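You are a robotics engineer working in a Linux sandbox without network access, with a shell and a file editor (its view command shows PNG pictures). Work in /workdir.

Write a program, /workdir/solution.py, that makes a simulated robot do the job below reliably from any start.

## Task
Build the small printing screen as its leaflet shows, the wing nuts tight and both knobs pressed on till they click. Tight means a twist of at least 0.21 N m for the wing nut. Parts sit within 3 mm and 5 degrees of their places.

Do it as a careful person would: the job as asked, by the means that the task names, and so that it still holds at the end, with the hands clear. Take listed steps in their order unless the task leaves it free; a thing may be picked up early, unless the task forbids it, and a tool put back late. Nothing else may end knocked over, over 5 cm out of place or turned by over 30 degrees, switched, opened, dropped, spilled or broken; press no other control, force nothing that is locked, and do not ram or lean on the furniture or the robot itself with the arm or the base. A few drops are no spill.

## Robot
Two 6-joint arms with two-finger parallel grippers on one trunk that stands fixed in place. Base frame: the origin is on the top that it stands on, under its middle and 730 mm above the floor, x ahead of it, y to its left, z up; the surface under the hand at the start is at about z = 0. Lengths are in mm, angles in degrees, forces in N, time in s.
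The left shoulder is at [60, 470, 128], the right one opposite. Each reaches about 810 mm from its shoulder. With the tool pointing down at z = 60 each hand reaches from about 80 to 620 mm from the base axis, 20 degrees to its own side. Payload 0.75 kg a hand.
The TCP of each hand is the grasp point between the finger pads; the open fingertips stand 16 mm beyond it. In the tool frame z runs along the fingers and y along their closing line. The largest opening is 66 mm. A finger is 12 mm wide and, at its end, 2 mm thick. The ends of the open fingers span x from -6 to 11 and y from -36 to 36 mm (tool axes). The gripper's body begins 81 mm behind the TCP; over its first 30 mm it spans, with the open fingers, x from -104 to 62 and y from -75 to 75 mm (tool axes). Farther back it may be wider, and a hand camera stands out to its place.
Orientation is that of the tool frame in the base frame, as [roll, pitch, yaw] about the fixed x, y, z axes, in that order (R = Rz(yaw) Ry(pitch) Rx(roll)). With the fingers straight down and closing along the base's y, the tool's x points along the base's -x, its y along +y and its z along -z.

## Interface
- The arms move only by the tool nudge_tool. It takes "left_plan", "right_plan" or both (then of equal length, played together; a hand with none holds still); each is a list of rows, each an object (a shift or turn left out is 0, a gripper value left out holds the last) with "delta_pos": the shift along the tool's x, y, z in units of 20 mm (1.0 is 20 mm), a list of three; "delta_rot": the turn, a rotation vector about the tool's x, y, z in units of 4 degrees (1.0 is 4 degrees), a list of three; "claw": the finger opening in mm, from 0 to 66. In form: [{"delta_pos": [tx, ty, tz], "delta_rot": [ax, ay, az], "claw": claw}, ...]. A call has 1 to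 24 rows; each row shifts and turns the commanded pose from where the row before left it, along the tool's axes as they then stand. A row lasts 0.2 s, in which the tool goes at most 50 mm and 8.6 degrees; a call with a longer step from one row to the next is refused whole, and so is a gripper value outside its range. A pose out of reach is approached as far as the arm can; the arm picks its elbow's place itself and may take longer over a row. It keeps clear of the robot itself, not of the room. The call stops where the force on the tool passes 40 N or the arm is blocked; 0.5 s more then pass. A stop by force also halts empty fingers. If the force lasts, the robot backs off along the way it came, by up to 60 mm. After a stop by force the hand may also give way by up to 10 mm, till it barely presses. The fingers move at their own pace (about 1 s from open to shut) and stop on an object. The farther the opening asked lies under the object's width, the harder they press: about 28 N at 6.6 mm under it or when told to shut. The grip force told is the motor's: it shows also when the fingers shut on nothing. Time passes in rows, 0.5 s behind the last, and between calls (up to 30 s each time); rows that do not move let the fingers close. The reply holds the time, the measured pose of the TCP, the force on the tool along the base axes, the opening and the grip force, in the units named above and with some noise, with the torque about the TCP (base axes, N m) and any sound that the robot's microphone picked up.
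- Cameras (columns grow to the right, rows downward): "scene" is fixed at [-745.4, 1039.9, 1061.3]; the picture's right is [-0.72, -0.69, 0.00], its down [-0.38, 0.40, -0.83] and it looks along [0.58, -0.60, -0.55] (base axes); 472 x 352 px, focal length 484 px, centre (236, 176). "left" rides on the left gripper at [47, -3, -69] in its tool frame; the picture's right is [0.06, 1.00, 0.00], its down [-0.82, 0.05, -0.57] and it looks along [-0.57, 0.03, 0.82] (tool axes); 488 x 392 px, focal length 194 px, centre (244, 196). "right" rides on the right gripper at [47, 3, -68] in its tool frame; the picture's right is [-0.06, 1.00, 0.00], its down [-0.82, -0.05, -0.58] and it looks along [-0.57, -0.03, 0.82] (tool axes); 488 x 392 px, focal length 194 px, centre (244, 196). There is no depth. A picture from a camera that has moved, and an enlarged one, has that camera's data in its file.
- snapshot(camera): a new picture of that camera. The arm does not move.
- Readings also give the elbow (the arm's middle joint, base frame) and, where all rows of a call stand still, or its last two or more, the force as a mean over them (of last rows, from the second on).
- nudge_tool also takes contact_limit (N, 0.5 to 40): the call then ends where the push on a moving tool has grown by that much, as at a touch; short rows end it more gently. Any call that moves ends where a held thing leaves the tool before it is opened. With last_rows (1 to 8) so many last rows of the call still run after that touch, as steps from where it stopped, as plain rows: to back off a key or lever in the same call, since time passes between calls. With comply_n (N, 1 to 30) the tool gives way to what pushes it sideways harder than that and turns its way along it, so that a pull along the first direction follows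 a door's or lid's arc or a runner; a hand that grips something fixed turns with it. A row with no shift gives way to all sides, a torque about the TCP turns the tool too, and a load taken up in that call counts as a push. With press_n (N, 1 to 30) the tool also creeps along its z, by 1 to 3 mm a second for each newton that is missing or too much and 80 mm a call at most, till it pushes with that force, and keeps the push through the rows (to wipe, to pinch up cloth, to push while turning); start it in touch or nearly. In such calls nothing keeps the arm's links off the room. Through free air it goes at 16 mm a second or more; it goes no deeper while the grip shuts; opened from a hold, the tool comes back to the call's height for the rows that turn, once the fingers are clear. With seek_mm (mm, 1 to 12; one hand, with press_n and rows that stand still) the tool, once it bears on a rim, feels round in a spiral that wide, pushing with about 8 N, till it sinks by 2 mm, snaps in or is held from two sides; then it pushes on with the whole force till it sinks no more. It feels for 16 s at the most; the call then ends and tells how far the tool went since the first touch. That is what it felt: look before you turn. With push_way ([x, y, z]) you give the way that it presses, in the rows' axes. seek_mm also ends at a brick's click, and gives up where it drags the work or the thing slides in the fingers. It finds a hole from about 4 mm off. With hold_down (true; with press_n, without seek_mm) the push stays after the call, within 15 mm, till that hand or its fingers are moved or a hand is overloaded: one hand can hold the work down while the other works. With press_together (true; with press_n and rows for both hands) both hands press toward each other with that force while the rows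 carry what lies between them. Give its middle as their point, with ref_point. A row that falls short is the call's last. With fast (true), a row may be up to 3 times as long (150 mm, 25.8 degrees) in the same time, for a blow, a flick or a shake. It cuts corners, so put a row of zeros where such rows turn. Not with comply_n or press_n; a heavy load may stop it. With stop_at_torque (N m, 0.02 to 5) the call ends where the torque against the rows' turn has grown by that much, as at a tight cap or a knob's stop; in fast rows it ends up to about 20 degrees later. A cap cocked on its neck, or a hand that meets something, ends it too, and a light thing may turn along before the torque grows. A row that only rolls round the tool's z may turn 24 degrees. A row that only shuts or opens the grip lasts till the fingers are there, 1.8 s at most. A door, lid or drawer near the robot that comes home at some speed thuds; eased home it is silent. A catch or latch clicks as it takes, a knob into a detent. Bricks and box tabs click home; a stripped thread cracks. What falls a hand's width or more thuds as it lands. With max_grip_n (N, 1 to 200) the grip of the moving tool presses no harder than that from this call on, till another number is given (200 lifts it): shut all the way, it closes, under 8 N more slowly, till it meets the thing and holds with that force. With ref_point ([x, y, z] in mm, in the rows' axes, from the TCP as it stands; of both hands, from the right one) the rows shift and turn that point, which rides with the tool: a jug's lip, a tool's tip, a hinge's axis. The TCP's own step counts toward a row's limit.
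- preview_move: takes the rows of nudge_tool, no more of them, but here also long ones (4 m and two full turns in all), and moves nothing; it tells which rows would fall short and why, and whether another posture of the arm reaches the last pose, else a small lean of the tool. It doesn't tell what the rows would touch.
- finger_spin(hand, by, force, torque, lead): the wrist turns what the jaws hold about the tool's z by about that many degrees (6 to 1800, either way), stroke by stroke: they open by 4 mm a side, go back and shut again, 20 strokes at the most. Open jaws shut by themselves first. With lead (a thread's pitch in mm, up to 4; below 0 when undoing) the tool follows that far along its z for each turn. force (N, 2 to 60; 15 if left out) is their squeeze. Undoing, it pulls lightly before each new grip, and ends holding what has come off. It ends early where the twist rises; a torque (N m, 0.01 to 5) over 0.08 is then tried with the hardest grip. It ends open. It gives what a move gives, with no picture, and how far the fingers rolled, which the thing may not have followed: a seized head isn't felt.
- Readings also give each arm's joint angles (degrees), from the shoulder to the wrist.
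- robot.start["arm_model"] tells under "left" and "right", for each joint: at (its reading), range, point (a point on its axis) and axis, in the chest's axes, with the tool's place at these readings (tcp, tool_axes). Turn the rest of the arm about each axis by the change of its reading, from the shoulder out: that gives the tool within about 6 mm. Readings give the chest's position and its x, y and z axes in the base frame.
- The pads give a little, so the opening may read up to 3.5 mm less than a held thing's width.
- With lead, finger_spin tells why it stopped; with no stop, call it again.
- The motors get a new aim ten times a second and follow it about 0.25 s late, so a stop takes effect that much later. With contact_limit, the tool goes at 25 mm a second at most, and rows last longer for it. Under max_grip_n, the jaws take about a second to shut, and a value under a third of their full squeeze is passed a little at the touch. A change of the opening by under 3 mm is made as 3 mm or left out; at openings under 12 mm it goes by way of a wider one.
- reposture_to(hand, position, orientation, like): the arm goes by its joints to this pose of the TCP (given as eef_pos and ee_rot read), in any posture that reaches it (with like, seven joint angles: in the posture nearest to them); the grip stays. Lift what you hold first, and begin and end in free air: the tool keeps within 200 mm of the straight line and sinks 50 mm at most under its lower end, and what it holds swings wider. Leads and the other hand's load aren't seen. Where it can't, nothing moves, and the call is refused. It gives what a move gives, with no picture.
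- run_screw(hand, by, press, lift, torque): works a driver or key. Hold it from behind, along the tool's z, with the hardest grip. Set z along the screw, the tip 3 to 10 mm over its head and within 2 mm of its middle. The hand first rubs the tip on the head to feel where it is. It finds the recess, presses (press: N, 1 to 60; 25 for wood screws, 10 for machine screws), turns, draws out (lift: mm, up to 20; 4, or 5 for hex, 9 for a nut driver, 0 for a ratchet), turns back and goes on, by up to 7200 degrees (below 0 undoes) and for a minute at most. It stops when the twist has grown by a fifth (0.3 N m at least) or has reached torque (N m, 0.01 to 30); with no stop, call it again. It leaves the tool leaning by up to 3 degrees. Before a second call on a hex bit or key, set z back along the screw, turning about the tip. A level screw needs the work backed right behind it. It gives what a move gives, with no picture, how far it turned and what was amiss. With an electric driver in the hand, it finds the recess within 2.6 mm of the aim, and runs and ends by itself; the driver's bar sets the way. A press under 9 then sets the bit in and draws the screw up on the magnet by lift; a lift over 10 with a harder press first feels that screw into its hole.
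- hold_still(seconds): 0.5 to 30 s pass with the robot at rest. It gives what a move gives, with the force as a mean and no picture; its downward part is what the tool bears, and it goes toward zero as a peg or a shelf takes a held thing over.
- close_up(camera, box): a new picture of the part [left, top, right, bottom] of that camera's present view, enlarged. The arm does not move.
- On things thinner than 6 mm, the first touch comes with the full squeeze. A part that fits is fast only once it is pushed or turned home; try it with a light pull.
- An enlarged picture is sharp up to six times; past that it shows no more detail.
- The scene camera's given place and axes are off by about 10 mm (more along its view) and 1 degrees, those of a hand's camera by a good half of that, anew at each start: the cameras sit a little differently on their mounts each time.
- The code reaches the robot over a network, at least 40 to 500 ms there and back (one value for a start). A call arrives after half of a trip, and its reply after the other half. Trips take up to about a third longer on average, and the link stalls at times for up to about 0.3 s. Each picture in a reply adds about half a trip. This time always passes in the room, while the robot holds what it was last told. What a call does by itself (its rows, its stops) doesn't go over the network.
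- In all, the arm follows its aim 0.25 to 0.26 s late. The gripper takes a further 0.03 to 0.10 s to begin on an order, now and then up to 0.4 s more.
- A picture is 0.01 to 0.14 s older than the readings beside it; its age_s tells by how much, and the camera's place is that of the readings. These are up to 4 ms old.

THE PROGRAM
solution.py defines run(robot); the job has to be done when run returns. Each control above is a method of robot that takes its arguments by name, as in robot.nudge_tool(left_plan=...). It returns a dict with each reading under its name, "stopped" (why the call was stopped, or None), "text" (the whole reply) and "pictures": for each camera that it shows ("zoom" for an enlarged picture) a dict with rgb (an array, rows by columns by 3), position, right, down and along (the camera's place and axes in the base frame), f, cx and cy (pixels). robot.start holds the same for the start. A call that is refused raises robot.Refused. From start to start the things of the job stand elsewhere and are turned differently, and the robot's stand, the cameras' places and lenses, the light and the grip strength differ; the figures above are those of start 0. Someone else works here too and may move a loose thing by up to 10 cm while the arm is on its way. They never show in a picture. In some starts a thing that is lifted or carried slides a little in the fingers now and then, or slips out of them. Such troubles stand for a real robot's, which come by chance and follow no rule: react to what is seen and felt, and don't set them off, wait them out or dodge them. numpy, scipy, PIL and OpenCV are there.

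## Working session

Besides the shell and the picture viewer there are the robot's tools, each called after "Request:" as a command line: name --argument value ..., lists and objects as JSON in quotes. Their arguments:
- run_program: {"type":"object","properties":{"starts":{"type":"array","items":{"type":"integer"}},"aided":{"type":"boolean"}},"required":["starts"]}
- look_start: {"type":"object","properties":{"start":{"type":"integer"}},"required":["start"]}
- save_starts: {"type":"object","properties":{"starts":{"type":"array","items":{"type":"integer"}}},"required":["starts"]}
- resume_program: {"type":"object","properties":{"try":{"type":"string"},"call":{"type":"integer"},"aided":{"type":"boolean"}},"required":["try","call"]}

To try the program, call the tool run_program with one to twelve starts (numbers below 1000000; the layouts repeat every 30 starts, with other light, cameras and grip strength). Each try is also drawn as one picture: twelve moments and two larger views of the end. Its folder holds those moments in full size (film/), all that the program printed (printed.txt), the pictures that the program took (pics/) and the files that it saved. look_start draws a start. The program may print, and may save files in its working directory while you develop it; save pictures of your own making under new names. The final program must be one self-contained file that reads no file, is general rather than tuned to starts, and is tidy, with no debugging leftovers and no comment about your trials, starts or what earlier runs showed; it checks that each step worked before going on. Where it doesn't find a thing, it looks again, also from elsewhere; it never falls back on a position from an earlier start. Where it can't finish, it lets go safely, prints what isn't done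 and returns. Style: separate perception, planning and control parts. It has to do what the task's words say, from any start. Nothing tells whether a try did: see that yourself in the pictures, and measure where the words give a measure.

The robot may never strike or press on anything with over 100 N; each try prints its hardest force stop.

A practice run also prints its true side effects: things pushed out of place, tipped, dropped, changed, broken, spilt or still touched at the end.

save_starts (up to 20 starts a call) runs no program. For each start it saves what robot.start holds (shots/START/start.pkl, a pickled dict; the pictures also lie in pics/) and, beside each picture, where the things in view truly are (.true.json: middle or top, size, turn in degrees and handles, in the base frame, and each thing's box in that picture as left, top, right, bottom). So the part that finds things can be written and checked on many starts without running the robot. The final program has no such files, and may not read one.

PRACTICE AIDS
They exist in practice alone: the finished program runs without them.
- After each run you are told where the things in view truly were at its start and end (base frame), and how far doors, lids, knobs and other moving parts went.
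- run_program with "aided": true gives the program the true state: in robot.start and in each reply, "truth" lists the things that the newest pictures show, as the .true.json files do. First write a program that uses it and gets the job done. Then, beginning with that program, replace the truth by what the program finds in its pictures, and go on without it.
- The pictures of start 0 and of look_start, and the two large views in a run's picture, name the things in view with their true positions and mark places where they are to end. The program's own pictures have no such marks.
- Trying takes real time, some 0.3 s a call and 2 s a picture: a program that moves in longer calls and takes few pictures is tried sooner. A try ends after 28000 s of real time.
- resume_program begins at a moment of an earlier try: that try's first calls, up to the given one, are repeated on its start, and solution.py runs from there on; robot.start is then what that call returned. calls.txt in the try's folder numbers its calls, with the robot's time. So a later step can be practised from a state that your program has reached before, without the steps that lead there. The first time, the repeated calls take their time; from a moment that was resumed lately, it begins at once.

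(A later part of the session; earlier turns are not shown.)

```bash
cd /workdir; dev/n.sh 057_start19 0 1160 170 | grep -v settled; cat dev/ks.py | head -20; ls runs/057_start19/k_11[0-3]*jpg
```

```text
1109 check wing nut 0.89 302 [1.6 0.1 -1 0 0.1 0]
1113 at grip [-1.5 -0.1 -2.7 0 0.1 0.1]
1114 gripped 14.4 32.8 [-3.4 3.5 0.6 0.4 -0.4 0.1]
1120 hold 0.27 225 [0.6 1.3 -3.7 -0.4 0.4 0.8]
1126 hold 0.45 137 [-2.5 0.4 3.4 -0.8 33.9 3.6]
1129 put 0 [2.6 -0.5 1 0.1 -0 -0.2] tilt 58.06
1137 fits wing nut 0.33 wing nut 0.88
1137 inspect right wing nut [366 -276.8 9.8] wing nut [2.2 12.8 -3.3] 119.23
1137 transfer right wing nut [368.2 -264 6.5] tilt 119.23 -> None [363.2 -274 10] 119.23 cost 11.91 leans 180.0 180.0
1142 check wing nut 0.91 296 [0.4 -1 0.1 0.3 -0.1 -0.1]
1147 at grip [-0.5 0.3 -1.3 -0.2 0.1 0.2]
1148 gripped 31.6 33.5 [-0.5 0.3 -1.4 -0.2 0.1 0.4]
1155 hold 0.91 270 [-1.4 -0.4 -0.2 2.5 -2.5 -0.3]
1158 put 1 [0.8 -0.3 -1.2 -0 0.3 0.1] tilt 118.97
Traceback (most recent call last):
 File "solution.py", line 3223, in run
 File "solution.py", line 3143, in run
AttributeError: 'NoneType' object has no attribute 'grip'
import sys,glob,cv2,numpy as np
run=sys.argv[1]; lo=int(sys.argv[2]) if len(sys.argv)>2 else 0; hi=int(sys.argv[3]) if len(sys.argv)>3 else 99999
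pat=sys.argv[4] if len(sys.argv)>4 else ''
fs=[f for f in sorted(glob.glob(f'/workdir/runs/{run}/k_*{pat}*.jpg')) if lo<=int(f.split('/k_')[1][:4])<=hi]
ims=[cv2.resize(cv2.imread(f),(488,392)) for f in fs][:20]; cols=min(len(ims),3 if len(ims)<=6 else 4 if len(ims)<=12 else 5)
S=np.zeros((392*((len(ims)+cols-1)//cols),488*cols,3),np.uint8)
for k,i in enumerate(ims): S[k//cols*392:k//cols*392+392,k%cols*488:k%cols*488+488]=i
s=min(1,1400/S.shape[1]); cv2.imwrite('/workdir/pics/m.png',cv2.resize(S,None,fx=s,fy=s,interpolation=cv2.INTER_AREA)); print(len(fs))
runs/057_start19/k_1110_check.jpg
runs/057_start19/k_1121_hold.jpg
runs/057_start19/k_1127_hold.jpg
runs/057_start19/k_1138_inspect.jpg
```

```bash
cd /workdir; python3 dev/ks.py 057_start19 1100 1140 ""
```

```text
4
```

View /workdir/pics/m.png

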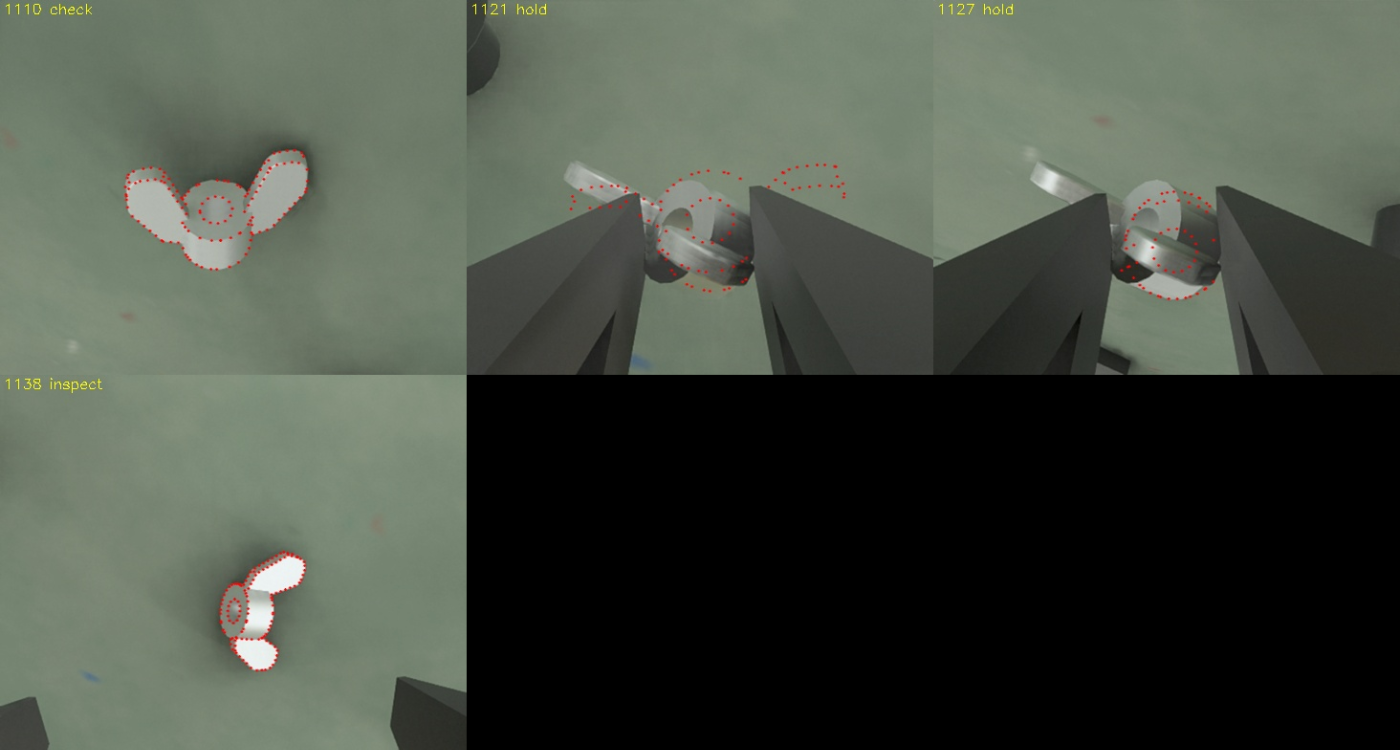

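```bash
cd /workdir; sed -n 1,154p src/f_paths.py
```

```text
# ======================================================================================
# Planning: reach and ways
# ======================================================================================

TIP = np.array([(0.0, 0.0, FINGERTIP)])
SURVEY_VIEWS = ((8, 290, 0, -14), (8, 390, 0, 0), (8, 480, 0, 12), (33, 480, 0, 12), (60, 480, 0, 12), (66, 390, 0, 0),
                (37, 390, 0, 0), (37, 290, 0, -14), (66, 290, 0, -14), (55, 330, 140, 0), (25, 330, 150, 0))
OUTER_VIEWS = ((-14, 300, 0, -14), (-14, 470, 0, 12), (-32, 400, 0, 0), (-42, 290, 0, -14))


def eased(count):
    """Shares of a way, one for each row, with shorter steps at both ends."""
    steps = np.r_[0.5, np.ones(count - 1), 0.35, 0.15] if count > 1 else np.array([0.6, 0.3, 0.1])
    return np.cumsum(steps) / steps.sum()


def swing_path(side, q0, q1, load, step):
    """Joint angles on a way by the joints, raised where the load would dip under its height at both ends."""
    def lowest(q):
        return min(apply(forward(side, q), load), key=lambda point: point[2])
    probe = [forward(side, q) for q in np.linspace(q0, q1, 9)]
    moves = np.abs([pose_error(b, a) for a, b in zip(probe, probe[1:])])
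    count = 8 * max(np.linalg.norm(moves[:, :3], axis=1).max() / step, np.linalg.norm(moves[:, 3:], axis=1).max() / 7.3)
    path, heights = [], (lowest(q0)[2], lowest(q1)[2])
    for t in eased(int(count) + 1):
        q = q0 + t * (q1 - q0)
        for _ in range(2):
            point = lowest(q)
            q[1] -= np.degrees(max(np.interp(t, (0, 1), heights) - point[2], 0) / max(radius_of(side, point), 150))
        path.append(q)
    return path


def from_feet(X):
    """How far the points stay from the cores of the arms' feet."""
    beyond = np.c_[X[:, 0] - 92, np.abs(np.abs(X[:, 1]) - 470) - 24, X[:, 2] - 56]
    return float(np.linalg.norm(np.maximum(beyond, 0), axis=1).min())


class Room:
    """What hands and arms must keep off: the table, the robot's trunk and feet, the leaflet and the side wall."""

    HAND = np.array([(x, y, z) for x in (-104, 62) for y in (-75, 75) for z in (-81, -112)]
                    + [(95, y, z) for y in (-25, 25) for z in (-80, -125)], float)

    def __init__(self):
        self.wall = -575.0
        self.leaflet = (-220.0, 280.0, 550.0)
        self.clutter = np.zeros(GRID.shape[:2], bool)
        self.joint_offsets = {side: np.zeros(6) for side in SHOULDER}

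    def take_limits(self, fixed, seen):
        """Reads the places of the wall, the leaflet and other people's things from the map; what is unseen is walled off."""
        x, y = GRID[:, 0, 0], GRID[0, :, 1]
        self.clutter = grown(fixed & (y > 300), 10)
        walled = (fixed[(x > 250) & (x < 550)].mean(0) > 0.5) & (y < -500)
        self.wall = y[walled].max() + 4 if walled.any() else y[seen[(x > 250) & (x < 550)].mean(0) > 0.5].min()
        labels = cv2.connectedComponents(opened(fixed, 20).astype(np.uint8))[1]
        ahead = labels[x > 560][:, np.abs(y) < 300]
        if ahead.any():
            X = GRID[labels == np.bincount(ahead[ahead > 0]).argmax()]
            foot = X[X[:, 0] < X[:, 0].min() + 70]
            self.leaflet = (foot[:, 1].min(), foot[:, 1].max(), X[:, 0].min())

    def on_table(self, p):
        """Whether a point lies on the part of the table that the arms work on."""
        return p[0] > 40 and self.wall + 8 < p[1] < 560 and 112 < min(radius_of(side, p) for side in SHOULDER) < 720

    def over_clutter(self, X):
        return bool(self.clutter[cells_of(X[X[:, 2] < 165])].any())

    def clearance(self, side, q, load=TIP):
        """How far the arm and its load (points in the tool's frame) stay from all that."""
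        T, points, _ = chain(side, q)
        hand, load = apply(T, self.HAND), apply(T, load)
        shoulder_back = SHOULDER[side] + rot_z(q[0]) @ rot_y(q[1]) @ (-25, 0, 320)

        def from_trunk(X):
            return np.hypot(X[:, 0] + 94, np.maximum(np.abs(X[:, 1]) - 183, 0)).min() - 94
        X = np.vstack([hand, load, points[3] + (40, 0, 0)])
        right, left, front = self.leaflet
        leaflet = np.max([X[:, 1] - left - 10, right - 10 - X[:, 1], front + 0.5 * X[:, 2] - X[:, 0], X[:, 2] - 290], axis=0)
        return min(hand[:, 2].min() - 4, leaflet.min(),
                   from_trunk(np.linspace(points[2], points[3], 12)) - 126,
                   from_trunk(apply(T, [(-60, 0, -173), (18, 0, -119)])) - 90,
                   hand[:, 1].min() - self.wall - 8, points[3, 1] - self.wall - 60,
                   shoulder_back[1] - self.wall - 15, load[:, 1].min() - self.wall, from_trunk(load),
                   from_feet(load) - 76, from_feet(hand) - 38, from_feet(apply(T, [(0, 0, -150)])) - 130,
                   from_feet(apply(T, [(0, 0, -50)])) - 108, 5 * (64 + q[0] * JOINT_SIGN[side][0]))

    def posture(self, side, tool, margin=7.0):
        """The joint angles for a pose that the arm can take freely, else None."""
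        q = solve_joints(side, tool)
        free = q is not None and within_limits(q - self.joint_offsets[side], margin) and self.clearance(side, q) > margin
        return q if free else None

    def reachable(self, side, tool, margin=7.0):
        return self.posture(side, tool, margin) is not None

    def route(self, side, q0, q1, load, step):
        """Joint angles on the clearest of a few ways, straight by the joints or by a folded posture; else None."""
        folded = solve_joints(side, from_shoulder(side, 35, 340, 200))
        first, second = (np.r_[folded[:5], q[5]] for q in (q0, q1))
        offsets, ways = self.joint_offsets[side], []
        needed = min(0, *(self.clearance(side, q + offsets, load) for q in (q0, q1))) - 5
        for stops in ([q0, q1], [q0, first, second, q1]):
            path = [q for a, b in zip(stops, stops[1:]) for q in swing_path(side, a, b, load, step)]
            if min(self.clearance(side, q + offsets, load) for q in path) > needed:
                ways.append((sum(self.over_clutter(apply(forward(side, q + offsets), load)) for q in path), path))
                if ways[-1][0] == 0:
                    break
        return min(ways, key=lambda way: way[0])[1] if ways else None


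def from_shoulder(side, azimuth, radius, z, turn=0.0, lean=0.0):
    """A tool pose by its bearing (toward the other arm) and distance from the shoulder."""
    azimuth *= -1 if side == "left" else 1
    p = SHOULDER[side] * (1, 1, 0) + rot_z(azimuth) @ (radius, 0, z)
    return tool_pose(p, azimuth + turn, lean)


def survey_poses(side, views, vary):
    """Tool poses high over the table, each given by bearing, distance, turn and lean; `vary` moves them a little."""
    return [from_shoulder(side, azimuth + 4 * vary, radius, 220, (turn - 25 * vary) * JOINT_SIGN[side][0], lean)
            for azimuth, radius, turn, lean in views]


def bearing(side, p):
    return heading(np.asarray(p)[:2] - SHOULDER[side][:2])


def radius_of(side, p):
    return norm(np.asarray(p)[:2] - SHOULDER[side][:2])


def panel_views(room, side, centre, count=9):
    """Tool poses that show the panel from postures as unlike as may be."""
    options = []
    for turn, lean, bank, distance in itertools.product(range(-150, 151, 50), (-35, -15, 0, 20), (-22, 0, 22), (150, 230)):
        outward = bearing(side, centre)
        R = rot_z(outward) @ rot_y(lean) @ rot_x(bank) @ tool_pose((0, 0, 0), turn)[:3, :3]
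        T = pose(R, centre - R @ (47 - 0.13 * (distance + 69), 0, distance))
        if T[2, 3] > 115 and room.reachable(side, T, 12) and apply(T, Room.HAND)[:, 2].min() > 150:
            options.append((solve_joints(side, T), T, distance))
    if not options:
        return []
    scale = np.array([10, 20, 25, 30, 25, 90])
    chosen = [min(options, key=lambda o: abs(o[0][5]) + abs(o[0][3]) + abs(o[0][4] - 65) - o[2])]
    while len(chosen) < min(count, len(options)):
        chosen.append(max(options, key=lambda o: min(norm((o[0] - c[0]) / scale) for c in chosen)))
    tour = [chosen.pop(0)]
    while chosen:
        tour.append(chosen.pop(int(np.argmin([np.abs(c[0] - tour[-1][0]).sum() for c in chosen]))))
    return [T for _, T, _ in tour]
```

```bash
cd /workdir; python3 dev/ks.py 056_start21 1360 1390 ""; awk '$1>=1378 && $1<=1388' runs/056_start21/replies.txt | cut -c1-260
```

```text
4
1379 nudge l t=2284.1 n=5  p=[365.8, 272.0, 25.7] F=[0.1, 0.0, 2.4] M=[0.07, 0.15, 0.02] gap=9.8 21.6 
1380 nudge l t=2285.4 n=2  p=[364.5, 273.3, 20.5] F=[-2.3, 1.4, 1.5] M=[-0.02, -0.08, 0.01] gap=9.8 21.6 
1381 nudge l t=2286.5 n=1  p=[364.3, 273.4, 20.4] F=[1.3, 0.4, -1.8] M=[-0.01, -0.08, -0.05] gap=9.5 21.5 
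1382 nudge l t=2288.0 n=2  p=[364.3, 273.3, 20.5] F=[-0.6, 0.1, -2.1] M=[-0.03, -0.12, 0.0] gap=22.5 0.1 
1384 nudge l t=2290.9 n=8  p=[362.9, 273.0, 77.2] F=[0.5, -0.6, -3.9] M=[-0.04, -0.13, -0.05] gap=22.5 0.0 
1386 nudge l t=2293.1 n=4  p=[375.7, 268.9, 81.2] F=[-5.0, 3.1, -1.3] M=[-0.05, -0.12, 0.0] gap=65.8 0.1 
1387 repos l t=2294.2 n=0 {'position': [380.1570655711408, 265.7949210055882, 86.47819836579697], 'orientation': [-177.4256836209625, -0.3785107480108784, 148.4406523202946]} p=[376.0, 268.7, 81.3] F=[-5.3, 3.4, -2.1] M=[-0.02, -0.14, -0.01] gap=65.8 0.1 
```

View /workdir/pics/m.png

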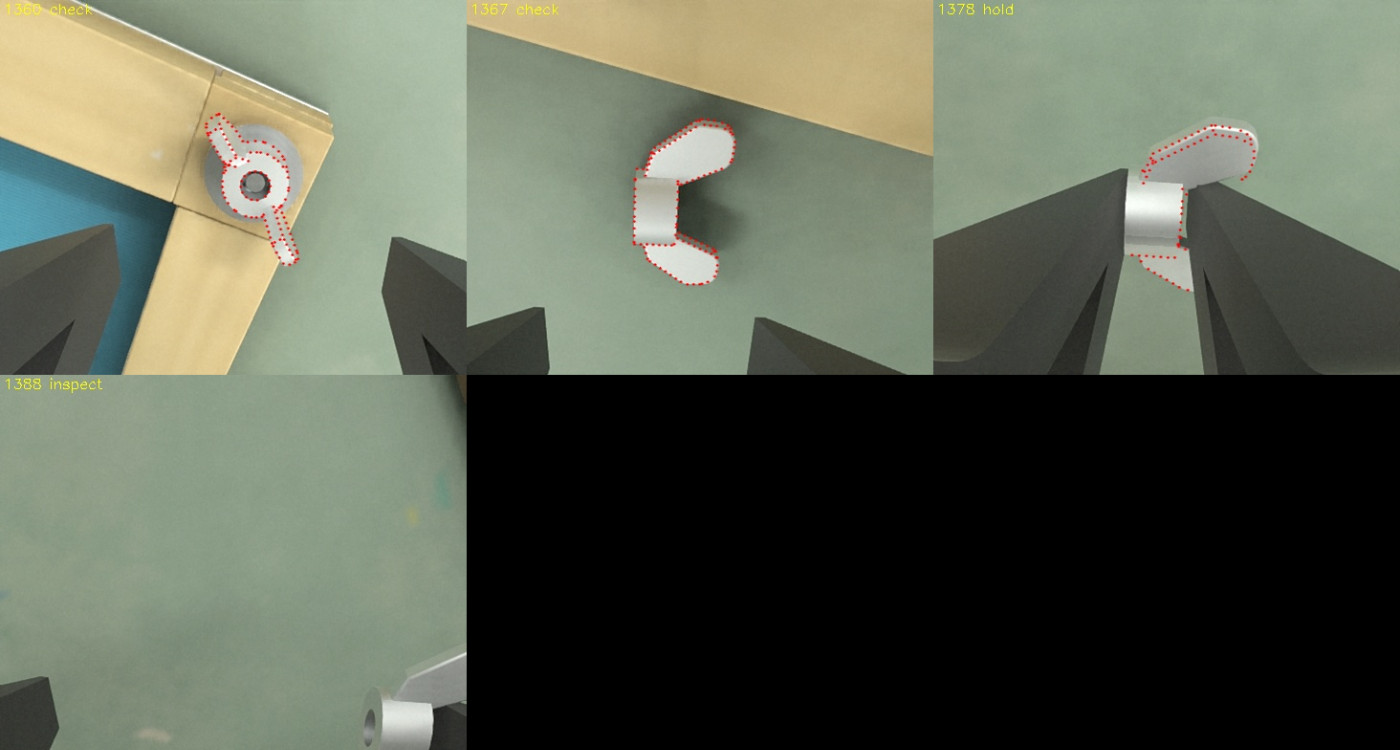

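```bash
cd /workdir; python3 dev/build.py lib; cat > dev/t23.py <<'E'
from rp import *
import time
np.set_printoptions(precision=1,suppress=True)
S=sol
for run,n in (('056_start23',1848),('056_start19',2118),('056_start22',1529)):
    job=job_at(run,n); sc,pl=job.scene,job.planner
    print(run,'panel',sc.panel[:2,3],round(S.yaw_of(sc.panel)),'open',[(s,sc.seat_pose(S.NUT,s)[:2,3]) for s in sc.open_seats(S.NUT)],'workable',pl.workable(sc.panel,S.SMALL_PARTS),'used',len(pl.used_spots),pl.failed_seats and [(a,b.name,c) for a,b,c in pl.failed_seats])
    for p in sc.loose(): print('  ',p.kind.name,p.middle,p.seen_closely,round(S.tilt_of(p.pose)),round(S.yaw_of(p.pose)))
    for s in sc.open_seats(S.NUT): print('  turning arm',pl.turning_arm(sc.panel,s),[(side,pl.can_spin(side,sc.seat_pose(S.NUT,s)[:3,3]),len(pl.mounting_grips(side,S.NUT,sc.panel,[s]))) for side in S.SHOULDER])
    for p in sc.loose(S.NUT):
        for side in S.SHOULDER:
            g=pl.usable_grips(side,p); print('  ',side,len(g),len(pl.usable_grips(side,p,True)),g and round(g[0][0]))
            if g and p.upright:
                o=pl.onward_to_seat(S.other(side),p); print('    onward',bool(o), 'free shared',[sp for sp,_,_ in S.itertools.islice(pl.free_places(p,pl.shared_spots(side),None),12)])
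E
cd dev; python3 t23.py
```

```text
056_start23 panel [315.9  -6.2] 165 open [(2, array([450.4,  46.9]))] workable True used 1 [('right', 'wing nut', 0)]
   knob [ 550. -300.   15.] False 0 0
   knob [ 620. -224.   15.] False 0 0
   wing nut [ 375.2 -256.4   10.4] True 1 49
  turning arm left [('left', True, 0), ('right', False, 0)]
   left 0 0 []
   right 27 126 2
    onward False free shared [array([270.,  10.]), array([290.,  10.]), array([250., -10.]), array([270.,  30.]), array([310.,  10.]), array([270., -10.]), array([290.,  30.]), array([290., -10.]), array([330.,  10.]), array([310.,  30.]), array([310., -10.]), array([270., -30.])]
056_start19 panel [295.5 -17.3] 83 open [(0, array([224.3, 108.4]))] workable True used 1 [('right', 'wing nut', 2), ('right', 'wing nut', None)]
   knob [ 371.1 -357.    13.7] True 0 3
   knob [510.5 -54.5  13.8] True 0 -2
  turning arm left [('left', True, 2), ('right', False, 0)]
056_start22 panel [328.9  -3. ] 178 open [(2, array([447.9,  78.4]))] workable True used 0 []
   wing nut [ 412.9 -116.3    6.6] True 91 179
   knob [ 521.  -400.1   13.7] True 1 -1
   knob [ 349.  -401.6   14.1] True 0 2
  turning arm left [('left', True, 2), ('right', False, 0)]
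   left 0 0 []
   right 0 0 []
```

```bash
cd /workdir; cat > dev/t23.py <<'E'
from rp import *
np.set_printoptions(precision=1,suppress=True)
S=sol
job=job_at('056_start22',1529); sc,pl=job.scene,job.planner
p=sc.loose(S.NUT)[0]; print('in panel frame',S.apply(S.inverse(sc.panel),p.middle),S.apply(S.inverse(sc.panel)@p.pose,S.WING_TIPS), 'floor',sc.floor_under(p.middle,[p]))
blocks=[b for b in sc.blocks([p]) if b[3]>1]
for rough in (0,1):
    out=[]
    for g in (S.rough_grips(p,0) if rough else S.grips_of(p,0)):
        t=g.tool_for(p.pose); st=S.strain(job.room,'right',t)
        if st<np.inf: out.append((round(S.gap_to_blocks(S.apply(t,S.finger_skin(g.opening)),blocks),1),round(180-S.tilt_of(t)),round(S.yaw_of(t)),g.opening))
    print(sorted(out)[::-1][:8])
E
cd dev; python3 t23.py; cd ..; dev/n.sh 056_start19 1990 2125 250 | grep -vE "settled|fits"
```

```text
in panel frame [-88.1 110.    7.4] [[ -72.3  106.4    2.4]
 [-103.8  105.6   12.1]] floor 0.0
[(-2.2, 42, -79, 45), (-2.6, 35, 98, 45), (-2.6, 26, 95, 45), (-2.8, 35, -82, 45), (-3.0, 18, 92, 45), (-4.3, 26, -85, 45), (-5.1, 18, -88, 45), (-5.8, 14, 89, 45)]
[(0.4, 22, -100, 42), (0.0, 22, 80, 42), (-0.0, 12, 80, 42), (-0.2, 32, -100, 42), (-0.6, 32, 80, 42), (-0.9, 40, -100, 42), (-1.3, 12, -100, 42), (-1.8, 0, 80, 42)]
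1996 inspect right wing nut [369.1 -268.6 7] wing nut [-0.8 -2 0.4] 90.51
1996 transfer right wing nut [368.2 -270.6 7.4] tilt 90.51 -> None [391.3 -289.6 1.1] 9.0 cost 24.1 leans 140.0 138.49
2001 check wing nut 0.9 291 [0.4 0.5 -0.8 0.1 0.2 0]
2006 at grip [0.3 -2.5 -2.3 0.4 0.5 -0.5]
2007 gripped 30.5 33.2 [0.2 -2.7 -2.5 0.3 0.6 -0.5]
2013 hold 0.82 292 [-0 -1.3 -1.1 2.4 -0.1 2.8]
2016 SETBACK stopped in row 2 (right hand): the held thing left the tool; the commanded pose is now the measured one
2092 panel again [0.68, 0.62, 0.67, 0.78, 0.73] [-0 -0 -1.4 -0.3 0.2 0.1]
2092 spots 0.63[374 -358] 0.60[514 -54] 0.42[392 -290] 0.15[562 -522] 0.10[322 -44] 0.09[328 4]
2092 survey [295.5 -17.3] 83.0 wall -582.0 knob[374 -358 15] knob[514 -54 15] wing nut[392 -290 9]
2096 inspect right wing nut [392 -290 9]
2096 inspect right wing nut [391.3 -289.6 10.1]
2101 inspect right knob [374 -358 15] knob [-2.9 1 -1.3] 0.36
2105 inspect right knob [514 -54 15] knob [-3.5 -0.5 -1.2] 0.32
2111 inspect right wing nut [562 -522 9]
2115 inspect right wing nut [322 -44 11]
2119 inspect right wing nut [328 4 11]
2119 SETBACK no wing nut is in sight and within reach
```

```bash
cd /workdir; dev/n.sh 056_start19 2092 2098 200; awk '$1>=2012 && $1<=2020' runs/056_start19/replies.txt | cut -c1-220; python3 dev/ks.py 056_start19 2010 2099 ""; grep -o "wing nut middle[^;]*;" runs/056_start19/*.txt | tail -4
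```

```text
2092 panel again [0.68, 0.62, 0.67, 0.78, 0.73] [-0 -0 -1.4 -0.3 0.2 0.1]
2092 spots 0.63[374 -358] 0.60[514 -54] 0.42[392 -290] 0.15[562 -522] 0.10[322 -44] 0.09[328 4]
2092 survey [295.5 -17.3] 83.0 wall -582.0 knob[374 -358 15] knob[514 -54 15] wing nut[392 -290 9]
2096 fits wing nut 0.06 wing nut 0.07 knob 0.05 knob 0.06
2096 inspect right wing nut [392 -290 9]
2096 fits wing nut 0.05 wing nut 0.07 knob 0.05 knob 0.05
2096 inspect right wing nut [391.3 -289.6 10.1]
2012 repos r t=2748.9 n=0 {'position': [402.2839006480013, -285.39483350894113, 89.23085286410773], 'orientation': [179.7885242644605, -40.31782279649242, -163.1570901557056]} p=[400.8, -285.9, 83.7] F=[-1.8, -0.3, 0.0] 
2013 nudge r t=2750.7 n=6  p=[399.7, -287.6, 51.3] F=[1.5, 0.4, 2.0] M=[-0.05, 0.21, -0.02] gap=30.4 33.2 
2015 nudge r t=2752.7 n=5  p=[398.8, -285.9, 22.2] F=[0.9, 0.0, 2.5] M=[-0.1, 0.17, 0.04] gap=30.4 33.4 
2016 nudge r t=2754.5 n=2  p=[397.9, -286.7, 18.8] F=[-0.1, 1.1, 0.0] M=[-0.04, -0.08, -0.01] gap=12.0 33.2 ['stopped in row 2 (right hand): the held thing left the tool; the commanded pose is now the measured one']
2017 nudge r t=2755.8 n=2  p=[397.9, -286.7, 18.8] F=[-0.2, 0.0, 0.1] M=[-0.01, 0.01, 0.03] gap=23.9 0.0 
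2018 repos r t=2756.7 n=0 {'position': [397.9, -286.7, 33.8], 'orientation': [175.39999999999998, -40.99999999999999, -159.5]} p=[394.4, -288.7, 22.1] F=[-0.9, -0.3, -2.4] M=[0.06, -0.18, -0.03] gap=23.9 0.0 
2020 nudge r t=2760.2 n=13  p=[394.1, -289.9, 127.6] F=[0.5, 0.1, -3.1] M=[0.06, -0.22, -0.04] gap=23.9 0.1 
3
```

View /workdir/pics/m.png

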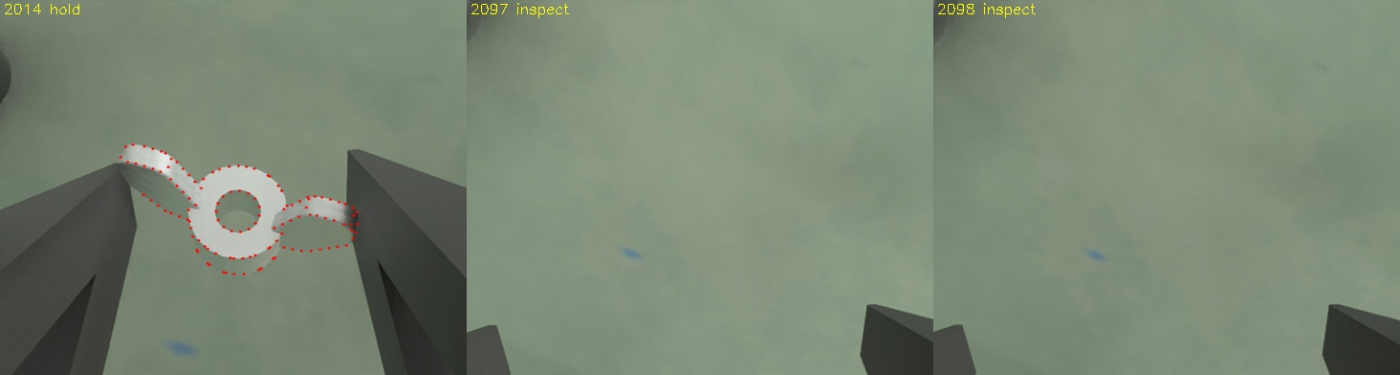

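```bash
cd /workdir; sed -n 1,65p src/e_detect.py | grep -A32 "def find_panel"; for a in "056_start19 985 1080" "056_start22 800 895" "056_start22 1070 1160"; do dev/n.sh $a 170 | grep -E "panel|check|twist" | tail -7; echo; done
```

```text
def find_panel(picture, guess=None, model=PANEL):
    """The panel's pose from its blue stencil and the print on it, or None.

    Bars on the panel hide the stencil's near edges, so then poses nearer to the camera are tried as well.
    """
    mask, bare = stencil_mask(picture), model is PANEL
    if mask.sum() < 400:
        return None
    middle, _, _, angle = footprint(picture, mask, PANEL_TOP)
    spread = (4, 4, 4, 30, 30, 20) if bare else (1, 1, 4, 30, 30, 2)
    starts = [flat_pose(*middle, angle), flat_pose(*middle, angle + 90)] + ([] if guess is None else [guess])
    rough = [fit_model([mask_picture(picture, mask)], STENCIL, T, spread, (40, 25, 12, 6, 3)) for T in starts]
    rough = max(rough, key=lambda fit: fit.quality * fit.count).pose
    toward = unit(picture.camera[:2, 3] - middle)
    starts = [rough] + [shift(*step * toward) @ levelled(rough, 0) for step in (() if bare else (6, 13))]
    starts = [T @ pose(rot_z(turn)) for T in starts for turn in (0, 180)]
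    best = best_fit([picture], model, starts, spread, (5, 3, 2, 1, 1) if bare else (9, 6, 4, 3, 2, 1, 1))
    return best if best.quality > (0.6 if bare else 0.5) and best.count > 100 else None


def stencil_place(pictures):
    """Roughly where the panel lies, from the picture that shows most of its stencil; None where none does."""
    patches = []
    for picture in pictures:
        mask = stencil_mask(picture)
        if mask.sum() > 100:
            middle, length, width, _ = footprint(picture, mask, PANEL_TOP)
            patches += [(length * width, np.r_[middle, 0])] * bool(120 < length < 260 and middle[0] < 540)
    return max(patches, key=lambda patch: patch[0], default=[None])[-1]
993 twist 12.6 -0.01 [0.0, 0.04, 0.23, 0.26, 0.21, 0.22, 0.29, 0.28, 0.29, 0.25, 0.3, 0.37, 0.41, 0.38]
1001 panel 0.17 217 [7.9 9.8 -3.2 -0 -0.1 2.5]
1001 SETBACK the panel is not where it was
1078 panel again [0.72, 0.74, 0.71, 0.73, 0.57] [8.7 -9.9 -0.3 0.4 -0.2 5.4]

807 twist 13.2 -0.03 [0.0, 0.07, 0.21, 0.2, 0.2, 0.24, 0.25, 0.25, 0.34, 0.3, 0.38, 0.33, 0.41, 0.42]
815 panel 0.27 161 [7.2 -9.4 -2.2 0.3 -0.1 -0.4]
815 SETBACK the panel is not where it was
890 panel again [0.72, 0.78, 0.75, 0.68, 0.72] [4.3 -12.2 0.7 0.3 -0.4 3.2]

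1076 twist 12.9 0.04 [0.0, 0.02, 0.18, 0.15, 0.21, 0.22, 0.26, 0.35, 0.35, 0.34, 0.41, 0.36, 0.43, 0.4]
1084 panel 0.3 131 [-2.9 14.9 3.5 0.9 0.3 -4.8]
1084 SETBACK the panel is not where it was
1155 panel again [0.65, 0.67, 0.65, 0.78, 0.72] [-1.8 -12.7 1.4 0.4 -0.5 -5]
```

```bash
cd /workdir; dev/n.sh 056_start22 690 816 150 | grep -E "panel|check|twist|helper|press|turned" | cut -d' ' -f1-14 | tail -42
```

```text
699 panel 0.72 209 [-1.6 0.3 0.5 -0 0 0.2]
704 press on [0 1.9 -0.6 0.1 -0.1 -0.2]
705 check wing nut 0.79 308 [1.2 -0.3 -0.9 -0.1 -0.7 -0.3]
710 turned 179.38 31.8 0.01 [-0.4, -0.4, -0.2]
713 check wing nut 0.85 310 [-0.2 -0.9 -0.2 -0.1 -0.4 0.1]
719 turned 179.41 31.8 0.06 [-0.8, -1.8, 0.1]
722 check wing nut 0.84 311 [1 -2.9 0.2 0 -0.4 0.7]
727 turned 179.93 30.3 0.03 [-0.6, -2.2, -0.2]
730 check wing nut 0.84 305 [2.1 -4.6 -0.1 -0.1 -0.4 1.1]
737 turned 179.72 31.8 0.02 [-0.3, -0.9, 0.2]
740 check wing nut 0.87 306 [0.5 -1.1 0.1 -0 -0.4 0.4]
746 turned 178.94 30.0 0.06 [-1.6, -2.1, -0.2]
749 check wing nut 0.85 312 [0.4 -2.3 -0 -0.1 -0.3 0.3]
755 turned 179.84 31.8 0.03 [-0.1, -1.5, 1.4]
758 check wing nut 0.86 305 [0.2 -0.8 -0.1 -0.2 -0.4 0.2]
761 turned 179.4 31.8 0.05 [1.2, 1.7, 0.2]
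764 check wing nut 0.84 306 [1 -0.5 0.1 -0.1 -0.4 0.3]
770 turned 179.71 31.8 0.0 [-0.1, -1.6, 0.1]
773 check wing nut 0.84 307 [0 -0.5 -0.2 -0.1 -0.2 0.4]
779 turned 179.34 31.8 0.04 [-0.9, 1.4, 0.5]
782 check wing nut 0.83 310 [1 -2.2 0.3 -0.1 -0.4 0.2]
785 turned 36.55 31.8 -0.17 [0.4, 1.2, 1.1]
788 helper 11.5
789 check wing nut 0.8 285 [0.1 -0.2 -0.2 -0.2 -0.3 0.1]
807 twist 13.2 -0.03 [0.0, 0.07, 0.21, 0.2, 0.2, 0.24, 0.25, 0.25, 0.34, 0.3,
807 turned 38.06 13.2 0.42 [0.3, 0.4, 0.3]
815 panel 0.27 161 [7.2 -9.4 -2.2 0.3 -0.1 -0.4]
815 SETBACK the panel is not where it was
```

```bash
cd /workdir; python3 - <<'E'
import sys; sys.path.insert(0,'/workdir/dev')
from ed import *
s=open('src/g_grips.py').read()
a=s.index('def nut_grips'); b=s.index('def knob_grips')
s=s[:a]+'''def wing_grips(T, floor):
    """A nut by the tips of its wings; upright, also on the wrist's axis, to be turned.

    A wing that is down on the floor takes a hand banked to match, with its fingers' ends nearly flat.
    """
    tips, upright, grips = apply(T, WING_TIPS), tilt_of(T) < 20, []
    point = np.r_[tips.mean(0)[:2], tips[:, 2].min()]
    low = max(point[2] - (9.5 if upright else 6), floor - 0.5)
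    bank = BANK_SHARE * np.degrees(np.arcsin(T[2, 0])) * (abs(T[2, 0]) > 0.15 and not upright)
    banking = turned_about(tips[tips[:, 2].argmin()], rot_of(bank * unit(np.cross(T[:3, 0], UP))))
    for flip, lean in itertools.product((90, -90), LEANS):
        spins = upright and lean == 0
        tool = banking @ pinch(point, yaw_of(T) + flip, lean, low) @ shift(x=2.5 * spins)
        tool = shift(z=max(low - apply(tool, fingertips(45))[:, 2].min(), 0) * bool(bank)) @ tool
        cost = 0.3 * abs(lean) + 4 * max(abs(lean) - 12, 0) * (low < floor)
        grips.append(Grip(inverse(tool) @ T, 33, cost, not spins, low < floor))
    return grips


def nut_grips(T, floor):
    """By its wings, or failing that by its boss; lying, above the wings, between which a finger would stick."""
    boss, lying = apply(T, (0, 0, 4)), abs(T[2, 2]) < 0.7
    grips = wing_grips(T, floor)
    for flip, lean in itertools.product((0, 180), LEANS):
        tool = pinch(boss, yaw_of(T) + flip, lean, boss[2] + 3 if lying else floor + 2)
        grips.append(Grip(inverse(tool) @ T, 9 if lying else 14, 40 + 20 * lying + 0.3 * abs(lean), True, spare=22))
    return grips


'''+s[b:]
open('src/g_grips.py','w').write(s)
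sub('g_grips.py','return 4 < gap < self.opening - 4','return 1 < gap < self.opening - 4')
sub('g_grips.py','''    for yaw, lean in itertools.product(range(0, 360, 20), LEANS + (-42, 50, -52)):
        held = inverse(pinch(part.middle, yaw, lean, floor + 2)) @ part.pose
        width = 2 * np.abs(apply(held, part.kind.model.a)[:, 1]).max() + 6 * (part.kind is KNOB)
        grips.append(Grip(held, round(width), 80 + 0.3 * abs(lean), True, spare=9, rough=True))
''','''    for yaw, lean, aside in itertools.product(range(0, 360, 20), LEANS + (-42, 50), (0, 3.5, -3.5)):
        held = inverse(shift(*aside * rot_z(yaw)[:, 0]) @ pinch(part.middle, yaw, lean, floor + 2)) @ part.pose
        width = 2 * np.abs(apply(held, part.kind.model.a)[:, 1]).max() + 6 * (part.kind is KNOB)
        grips.append(Grip(held, round(width), 80 + 0.3 * abs(lean) + 5 * abs(aside), True, spare=9, rough=True))
''')
sub('g_plan.py','''    kind, now = part.kind, part.pose[2, :3]
''','''    kind, now = part.kind, part.pose[2, :3]
    if kind is NUT:
        now = unit(now * (0, 1, 1))
''')
sub('g_plan.py','''    def effort(self, side, tool, opening, blocks):
        """The cost of bringing the open fingers to a pose."""
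        cost = strain(self.room, side, tool)
''','''    def effort(self, side, tool, opening, blocks, rise=CARRY_HEIGHT):
        """The cost of bringing the open fingers down to a pose."""
        cost = strain(self.room, side, tool, rise)
''')
sub('g_plan.py','return self.effort(side, shift(z=4) @ tool, grip.opening, blocks) + room_to_turn','return self.effort(side, shift(z=4) @ tool, grip.opening, blocks, 42 if kind is NUT else CARRY_HEIGHT) + room_to_turn')
sub('g_plan.py','for kind in kinds if kind is not NUT for seat in scene.unfinished_seats(kind))','for kind in kinds for seat in scene.open_seats(kind))')
sub('g_plan.py','''        A part is set down on its way where it must be turned over, or where another grip or arm does much better.
''','''        Small parts are all stood up first. A part is also set down on its way where another grip or arm does much better.
''')
sub('g_plan.py','''        upright = [option for option in options if option[1].upright]
        best = cheapest(self.to_seat(*option) for option in upright)
''','''        upright = [option for option in options if option[1].upright]
        turnings = filter(None, (self.turning_over(*option) for option in options if not option[1].upright))
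        turning = next(turnings, None) if kind in SMALL_PARTS else None
        if turning:
            return turning
        best = cheapest(self.to_seat(*option) for option in upright)
''')
sub('g_plan.py','''        for side, part, grips in options:
            if not best and not part.upright:
                best = self.turning_over(side, part, grips)
''','''        best = best or next(turnings, None)
''')
sub('g_plan.py','''        for part in self.scene.loose(kind):
            best = best or self.fetching(part)
''','''        for part in self.scene.loose(kind):
            if not best and all(part is not option[1] for option in upright):
                best = self.fetching(part)
''')
sub('g_plan.py','''                    hit = [part for part, outline in outlines if gap_to_blocks(outline, blocks) < 5]
''','''                    hit = [part for part, outline in outlines if gap_to_blocks(outline, blocks) < 5
                           or part.kind is NUT and gap_to_blocks(outline, blocks[-1:]) < 18]
''')
sub('i_skills.py','''        if not self.check_pose(nut, 0.45):
            raise Missed("a wing nut is not on its stud")
        nut.pose = levelled(nut.pose)
''','''        before = nut.pose
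        if not self.check_pose(nut, 0.45):
            raise Missed("a wing nut is not on its stud")
        found = levelled(nut.pose)
        self.scene.move_panel(shift(*(found - before)[:2, 3]) @ self.scene.panel)
        nut.pose = found
''')
sub('i_skills.py','''"""Turns the open hand to a pose's heading and measures the nut from there."""''','''"""Turns the open hand to a pose's heading and measures the nut from there; the panel creeps along with it."""''')
sub('i_skills.py','''            starts = [shift(x, y) @ start for x, y in rectangle(7, 7)] + [start @ pose(rot_z(turn)) for turn in (-4, 4)]
''','''            starts = [shift(x, y) @ start for x, y in rectangle(7, 7)]
            starts += [turned_about(self.arm.tool[:3, 3], rot_z(turn)) @ start for turn in (-3, 3, -7, 7)]
''')
sub('i_skills.py','''            fit = again if again.quality > fit.quality + 0.05 else fit
        keep('panel\'''','''            fit = again if again.quality > fit.quality + 0.05 else fit
        if fit.quality < 0.45:
            fit = find_panel(pictures[0], start, model) or fit
        keep('panel\'''')
E
python3 dev/build.py lib; cat > dev/t23.py <<'E'
from rp import *
np.set_printoptions(precision=1,suppress=True)
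S=sol
for run,n in (('056_start19',1001),('056_start22',815),('056_start22',1084)):
    job=job_at(run,n); p=pic(run,n,job); sc=job.scene
    f=S.find_panel(p,sc.panel,sc.assembly()[0]); print(run,f and (round(f.quality,2),f.count,S.pose_error(f.pose,sc.panel)),S.stencil_mask(p).sum())
for run,n in (('056_start23',1848),('056_start22',1529)):
    job=job_at(run,n); t=job.planner.next_transfer(S.NUT); print(job.planner.workable(job.scene.panel,S.SMALL_PARTS),t and (t.side,t.seat,t.goal[:3,3],t.cost))
E
cd dev; python3 t23.py
```

```text
Traceback (most recent call last):
  File "/workdir/dev/t23.py", line 5, in <module>
    job=job_at(run,n); p=pic(run,n,job); sc=job.scene
                         ~~~^^^^^^^^^^^
  File "/workdir/dev/rp.py", line 21, in pic
    job=job or job_at(run,n); C=calls(run); name,kw,_=C[n]; side=kw['camera']; arm=job.hands[side].arm
                                                                 ~~^^^^^^^^^^
KeyError: 'camera'
```

```bash
cd /workdir/dev; sed -i "s/p=pic(run,n,job)/C=calls(run); p=pic(run,max(m for m in C if m<=n+1 and C[m][0]=='snapshot'),job)/" t23.py; python3 t23.py
```

```text
056_start19 (np.float64(0.8), 204, array([  9.5, -11. ,   0.1,   0.3,  -0.2,   5.1])) 24967
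056_start22 (np.float64(0.79), 158, array([  0.6, -12. ,   0.8,   0.3,   0.2,   3.8])) 22892
056_start22 (np.float64(0.77), 155, array([ -5.4, -13.3,  -0.5,  -0.3,  -0.2,  -5.4])) 9940
False None
True ('right', None, array([ 394.5, -282.2,    7.1]), np.float64(113.78566217700254))
```

```bash
cd /workdir; cat > dev/t_roll.py <<'E'
def run(robot):
    global settled_poses
    job=restored(); pl=job.planner; sc=job.scene; plain=settled_poses
    nut=min((p for p in sc.loose(NUT) if p.seen_closely and not p.upright), key=lambda p:-abs(p.pose[2,0]))
    todo=list(CONFIGS); out=[]
    def poses(part,turn_over):
        if part.upright: return [(0,NUT.resting(rot_x(w*80)),NUT.resting(rot_x(w*90)@rot_z(20))) for w in (1,-1)]
        r=plain(part,turn_over)
        return r[-1:]
    settled_poses=poses
    for _ in range(60):
        if not todo: break
        NUT.topple=todo[0]; pl.used_spots.clear()
        try:
            if not nut.seen_closely:
                if nut not in sc.parts: sc.parts.append(nut)
                if not job.inspect(nut):
                    job.survey()
                    for p in sc.loose():
                        if not p.seen_closely and norm(p.middle-nut.middle)<120: job.inspect(p)
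                    nut=min(sc.loose(NUT),key=lambda p:norm(p.middle-nut.middle))
                print('-> %.0f/%.0f'%(tilt_of(nut.pose),np.degrees(np.arcsin(abs(nut.pose[2,0])))),end='\n' if nut.upright else '; ')
            gs=[(c,g) for c,g in pl.usable_grips('right',nut) if g.width==33]
            if nut.upright: t=pl.to_spot('right',nut,gs,pl.handy_spots('right',nut))
            else: t=pl.turning_over('right',nut,gs)
            if t is None: print('no plan',todo.pop(0)); continue
            lean=lambda T:np.degrees(np.arcsin(-t.grip.tool_for(T)[2,0]))
            print('lean %.0f>%.0f t %.0f'%(lean(nut.pose),lean(t.goal),tilt_of(t.goal)),end=' ')
            if tilt_of(t.goal)<60: todo.pop(0)
            job.carry_out(t); print('gap',job.hands['right'].width,end=' ')
        except (Missed,Blocked) as e:
            print('FAIL',str(e)[:50],job.hands['right'].arm.gap,end=' ')
            hand=job.hands['right']; hand.part=None; hand.arm.set_grip(50); hand.rise(); nut.seen_closely=False
    job.finish()
CONFIGS=[30,36,42,36,42,45,36,42,45,30]
E
python3 dev/build.py runs/056_start19/ck_1105_wingnut.bin dev/t_roll.py dev/wrap.py
```

```text
resume 056_start19 call 1105
```

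Request:
resume_program --try "056_start19" --call 1105

```text
start 19: the program ran to its end; ended at 1571 s after 33 calls; force stops 0; side effects: none; picture: runs/058_start19/film.png
truly, at the start (base frame, mm): stencil panel middle [271.0, 13.0, 15.0], turned 4.0 degrees; long frame bar middle [386.0, 179.0, 10.0], turned 10.0 degrees; short frame bar middle [449.0, -139.0, 16.0], turned 0.0 degrees; long frame bar middle [366.0, 282.0, 10.0], turned 9.0 degrees; short frame bar middle [459.0, -221.0, 16.0], turned 11.0 degrees; washer middle [275.0, 456.0, 18.0], turned -94.0 degrees; washer middle [270.0, 396.0, 18.0], turned -94.0 degrees; washer middle [345.0, 450.0, 18.0], turned -94.0 degrees; washer middle [340.0, 391.0, 18.0], turned -94.0 degrees; lifting knob middle [510.0, -54.0, 15.0], turned 27.0 degrees; lifting knob middle [371.0, -356.0, 15.0], turned 5.0 degrees; wing nut middle [430.0, -368.0, 7.0], turned -98.0 degrees; wing nut middle [448.0, -69.0, 7.0], turned -172.0 degrees; wing nut middle [172.0, -196.0, 7.0], turned -117.0 degrees; screen leaflet middle [684.0, 20.0, 133.0], turned -90.0 degrees; washer rest middle [307.0, 423.0, 9.0], turned -94.0 degrees
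truly, at the end (base frame, mm): stencil panel middle [298.0, -11.0, 15.0], turned 83.0 degrees; long frame bar middle [384.0, -21.0, 12.0], turned -97.0 degrees; short frame bar middle [285.0, -127.0, 18.0], turned -7.0 degrees; long frame bar middle [213.0, -1.0, 12.0], turned 83.0 degrees; short frame bar middle [313.0, 104.0, 18.0], turned 173.0 degrees; washer middle [227.0, 114.0, 23.0], turned -160.0 degrees; washer middle [371.0, -137.0, 23.0], turned -176.0 degrees; washer middle [397.0, 94.0, 23.0], turned -132.0 degrees; lifting knob middle [371.0, -356.0, 15.0], turned 5.0 degrees; wing nut middle [199.0, -117.0, 33.0], turned 11.0 degrees; wing nut middle [448.0, -69.0, 7.0], turned -172.0 degrees; wing nut middle [391.0, -281.0, 9.0], turned -1.0 degrees; glue can nozzle middle [450.0, 568.0, 147.0], slid to -0.0 (shut 0.0, open 3.0); washer rest middle [307.0, 423.0, 9.0], turned -94.0 degrees; can middle [450.0, 568.0, 68.0], turned -90.0 degrees; calico middle [298.0, 623.0, 1.0], its own corners [[214.0, 711.0, 1.0], [209.0, 544.0, 1.0], [376.0, 537.0, 1.0], [382.0, 704.0, 1.0]], 100% lying open
truly, parts that move: glue can nozzle slides from 0 (shut) to 3 (open) mm: -0 at the start, -0 to -0 on the way, -0 at the end
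lean -12>48 t 30 gap 31.6 -> 1/0
no plan 36
no plan 42
no plan 36
no plan 42
no plan 45
no plan 36
no plan 42
no plan 45
no plan 30
Not done: 3 of the wing nuts.
Not done: 2 of the knobs.
```

```bash
cd /workdir; sed -i 's/rot_x(w\*80)/rot_x(w*64)/' dev/t_roll.py; python3 dev/build.py runs/056_start19/ck_1105_wingnut.bin dev/t_roll.py dev/wrap.py
```

```text
resume 056_start19 call 1105
```

Request:
resume_program --try "056_start19" --call 1105

```text
start 19: the program ran to its end; ended at 1606 s after 59 calls; force stops 0; side effects: none; picture: runs/059_start19/film.png
truly, at the start (base frame, mm): stencil panel middle [271.0, 13.0, 15.0], turned 4.0 degrees; long frame bar middle [386.0, 179.0, 10.0], turned 10.0 degrees; short frame bar middle [449.0, -139.0, 16.0], turned 0.0 degrees; long frame bar middle [366.0, 282.0, 10.0], turned 9.0 degrees; short frame bar middle [459.0, -221.0, 16.0], turned 11.0 degrees; washer middle [275.0, 456.0, 18.0], turned -94.0 degrees; washer middle [270.0, 396.0, 18.0], turned -94.0 degrees; washer middle [345.0, 450.0, 18.0], turned -94.0 degrees; washer middle [340.0, 391.0, 18.0], turned -94.0 degrees; lifting knob middle [510.0, -54.0, 15.0], turned 27.0 degrees; lifting knob middle [371.0, -356.0, 15.0], turned 5.0 degrees; wing nut middle [430.0, -368.0, 7.0], turned -98.0 degrees; wing nut middle [448.0, -69.0, 7.0], turned -172.0 degrees; wing nut middle [172.0, -196.0, 7.0], turned -117.0 degrees; screen leaflet middle [684.0, 20.0, 133.0], turned -90.0 degrees; washer rest middle [307.0, 423.0, 9.0], turned -94.0 degrees
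truly, at the end (base frame, mm): stencil panel middle [298.0, -11.0, 15.0], turned 83.0 degrees; long frame bar middle [384.0, -21.0, 12.0], turned -97.0 degrees; short frame bar middle [285.0, -127.0, 18.0], turned -7.0 degrees; long frame bar middle [213.0, -1.0, 12.0], turned 83.0 degrees; short frame bar middle [313.0, 104.0, 18.0], turned 173.0 degrees; washer middle [227.0, 114.0, 23.0], turned -160.0 degrees; washer middle [371.0, -137.0, 23.0], turned -176.0 degrees; washer middle [397.0, 94.0, 23.0], turned -132.0 degrees; lifting knob middle [371.0, -356.0, 15.0], turned 5.0 degrees; wing nut middle [199.0, -117.0, 33.0], turned 11.0 degrees; wing nut middle [448.0, -69.0, 7.0], turned -172.0 degrees; wing nut middle [377.0, -285.0, 6.0], turned -60.0 degrees; glue can nozzle middle [450.0, 568.0, 147.0], slid to -0.0 (shut 0.0, open 3.0); washer rest middle [307.0, 423.0, 9.0], turned -94.0 degrees; can middle [450.0, 568.0, 68.0], turned -90.0 degrees; calico middle [298.0, 623.0, 1.0], its own corners [[214.0, 711.0, 1.0], [209.0, 544.0, 1.0], [376.0, 537.0, 1.0], [382.0, 704.0, 1.0]], 100% lying open
truly, parts that move: glue can nozzle slides from 0 (shut) to 3 (open) mm: -0 at the start, -0 to -0 on the way, -0 at the end
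lean -12>48 t 30 gap 31.6 -> 1/0
lean 22>-41 t 64 gap 31.6 -> 119/0; no plan 36
no plan 42
no plan 36
no plan 42
no plan 45
no plan 36
no plan 42
no plan 45
no plan 30
Not done: 3 of the wing nuts.
Not done: 2 of the knobs.
```

```bash
cd /workdir; sed -i 's/return r\[-1:\]/return r[-1:] if tilt_of(part.pose)<105 else r/' dev/t_roll.py; python3 dev/build.py runs/056_start19/ck_1105_wingnut.bin dev/t_roll.py dev/wrap.py
```

```text
resume 056_start19 call 1105
```

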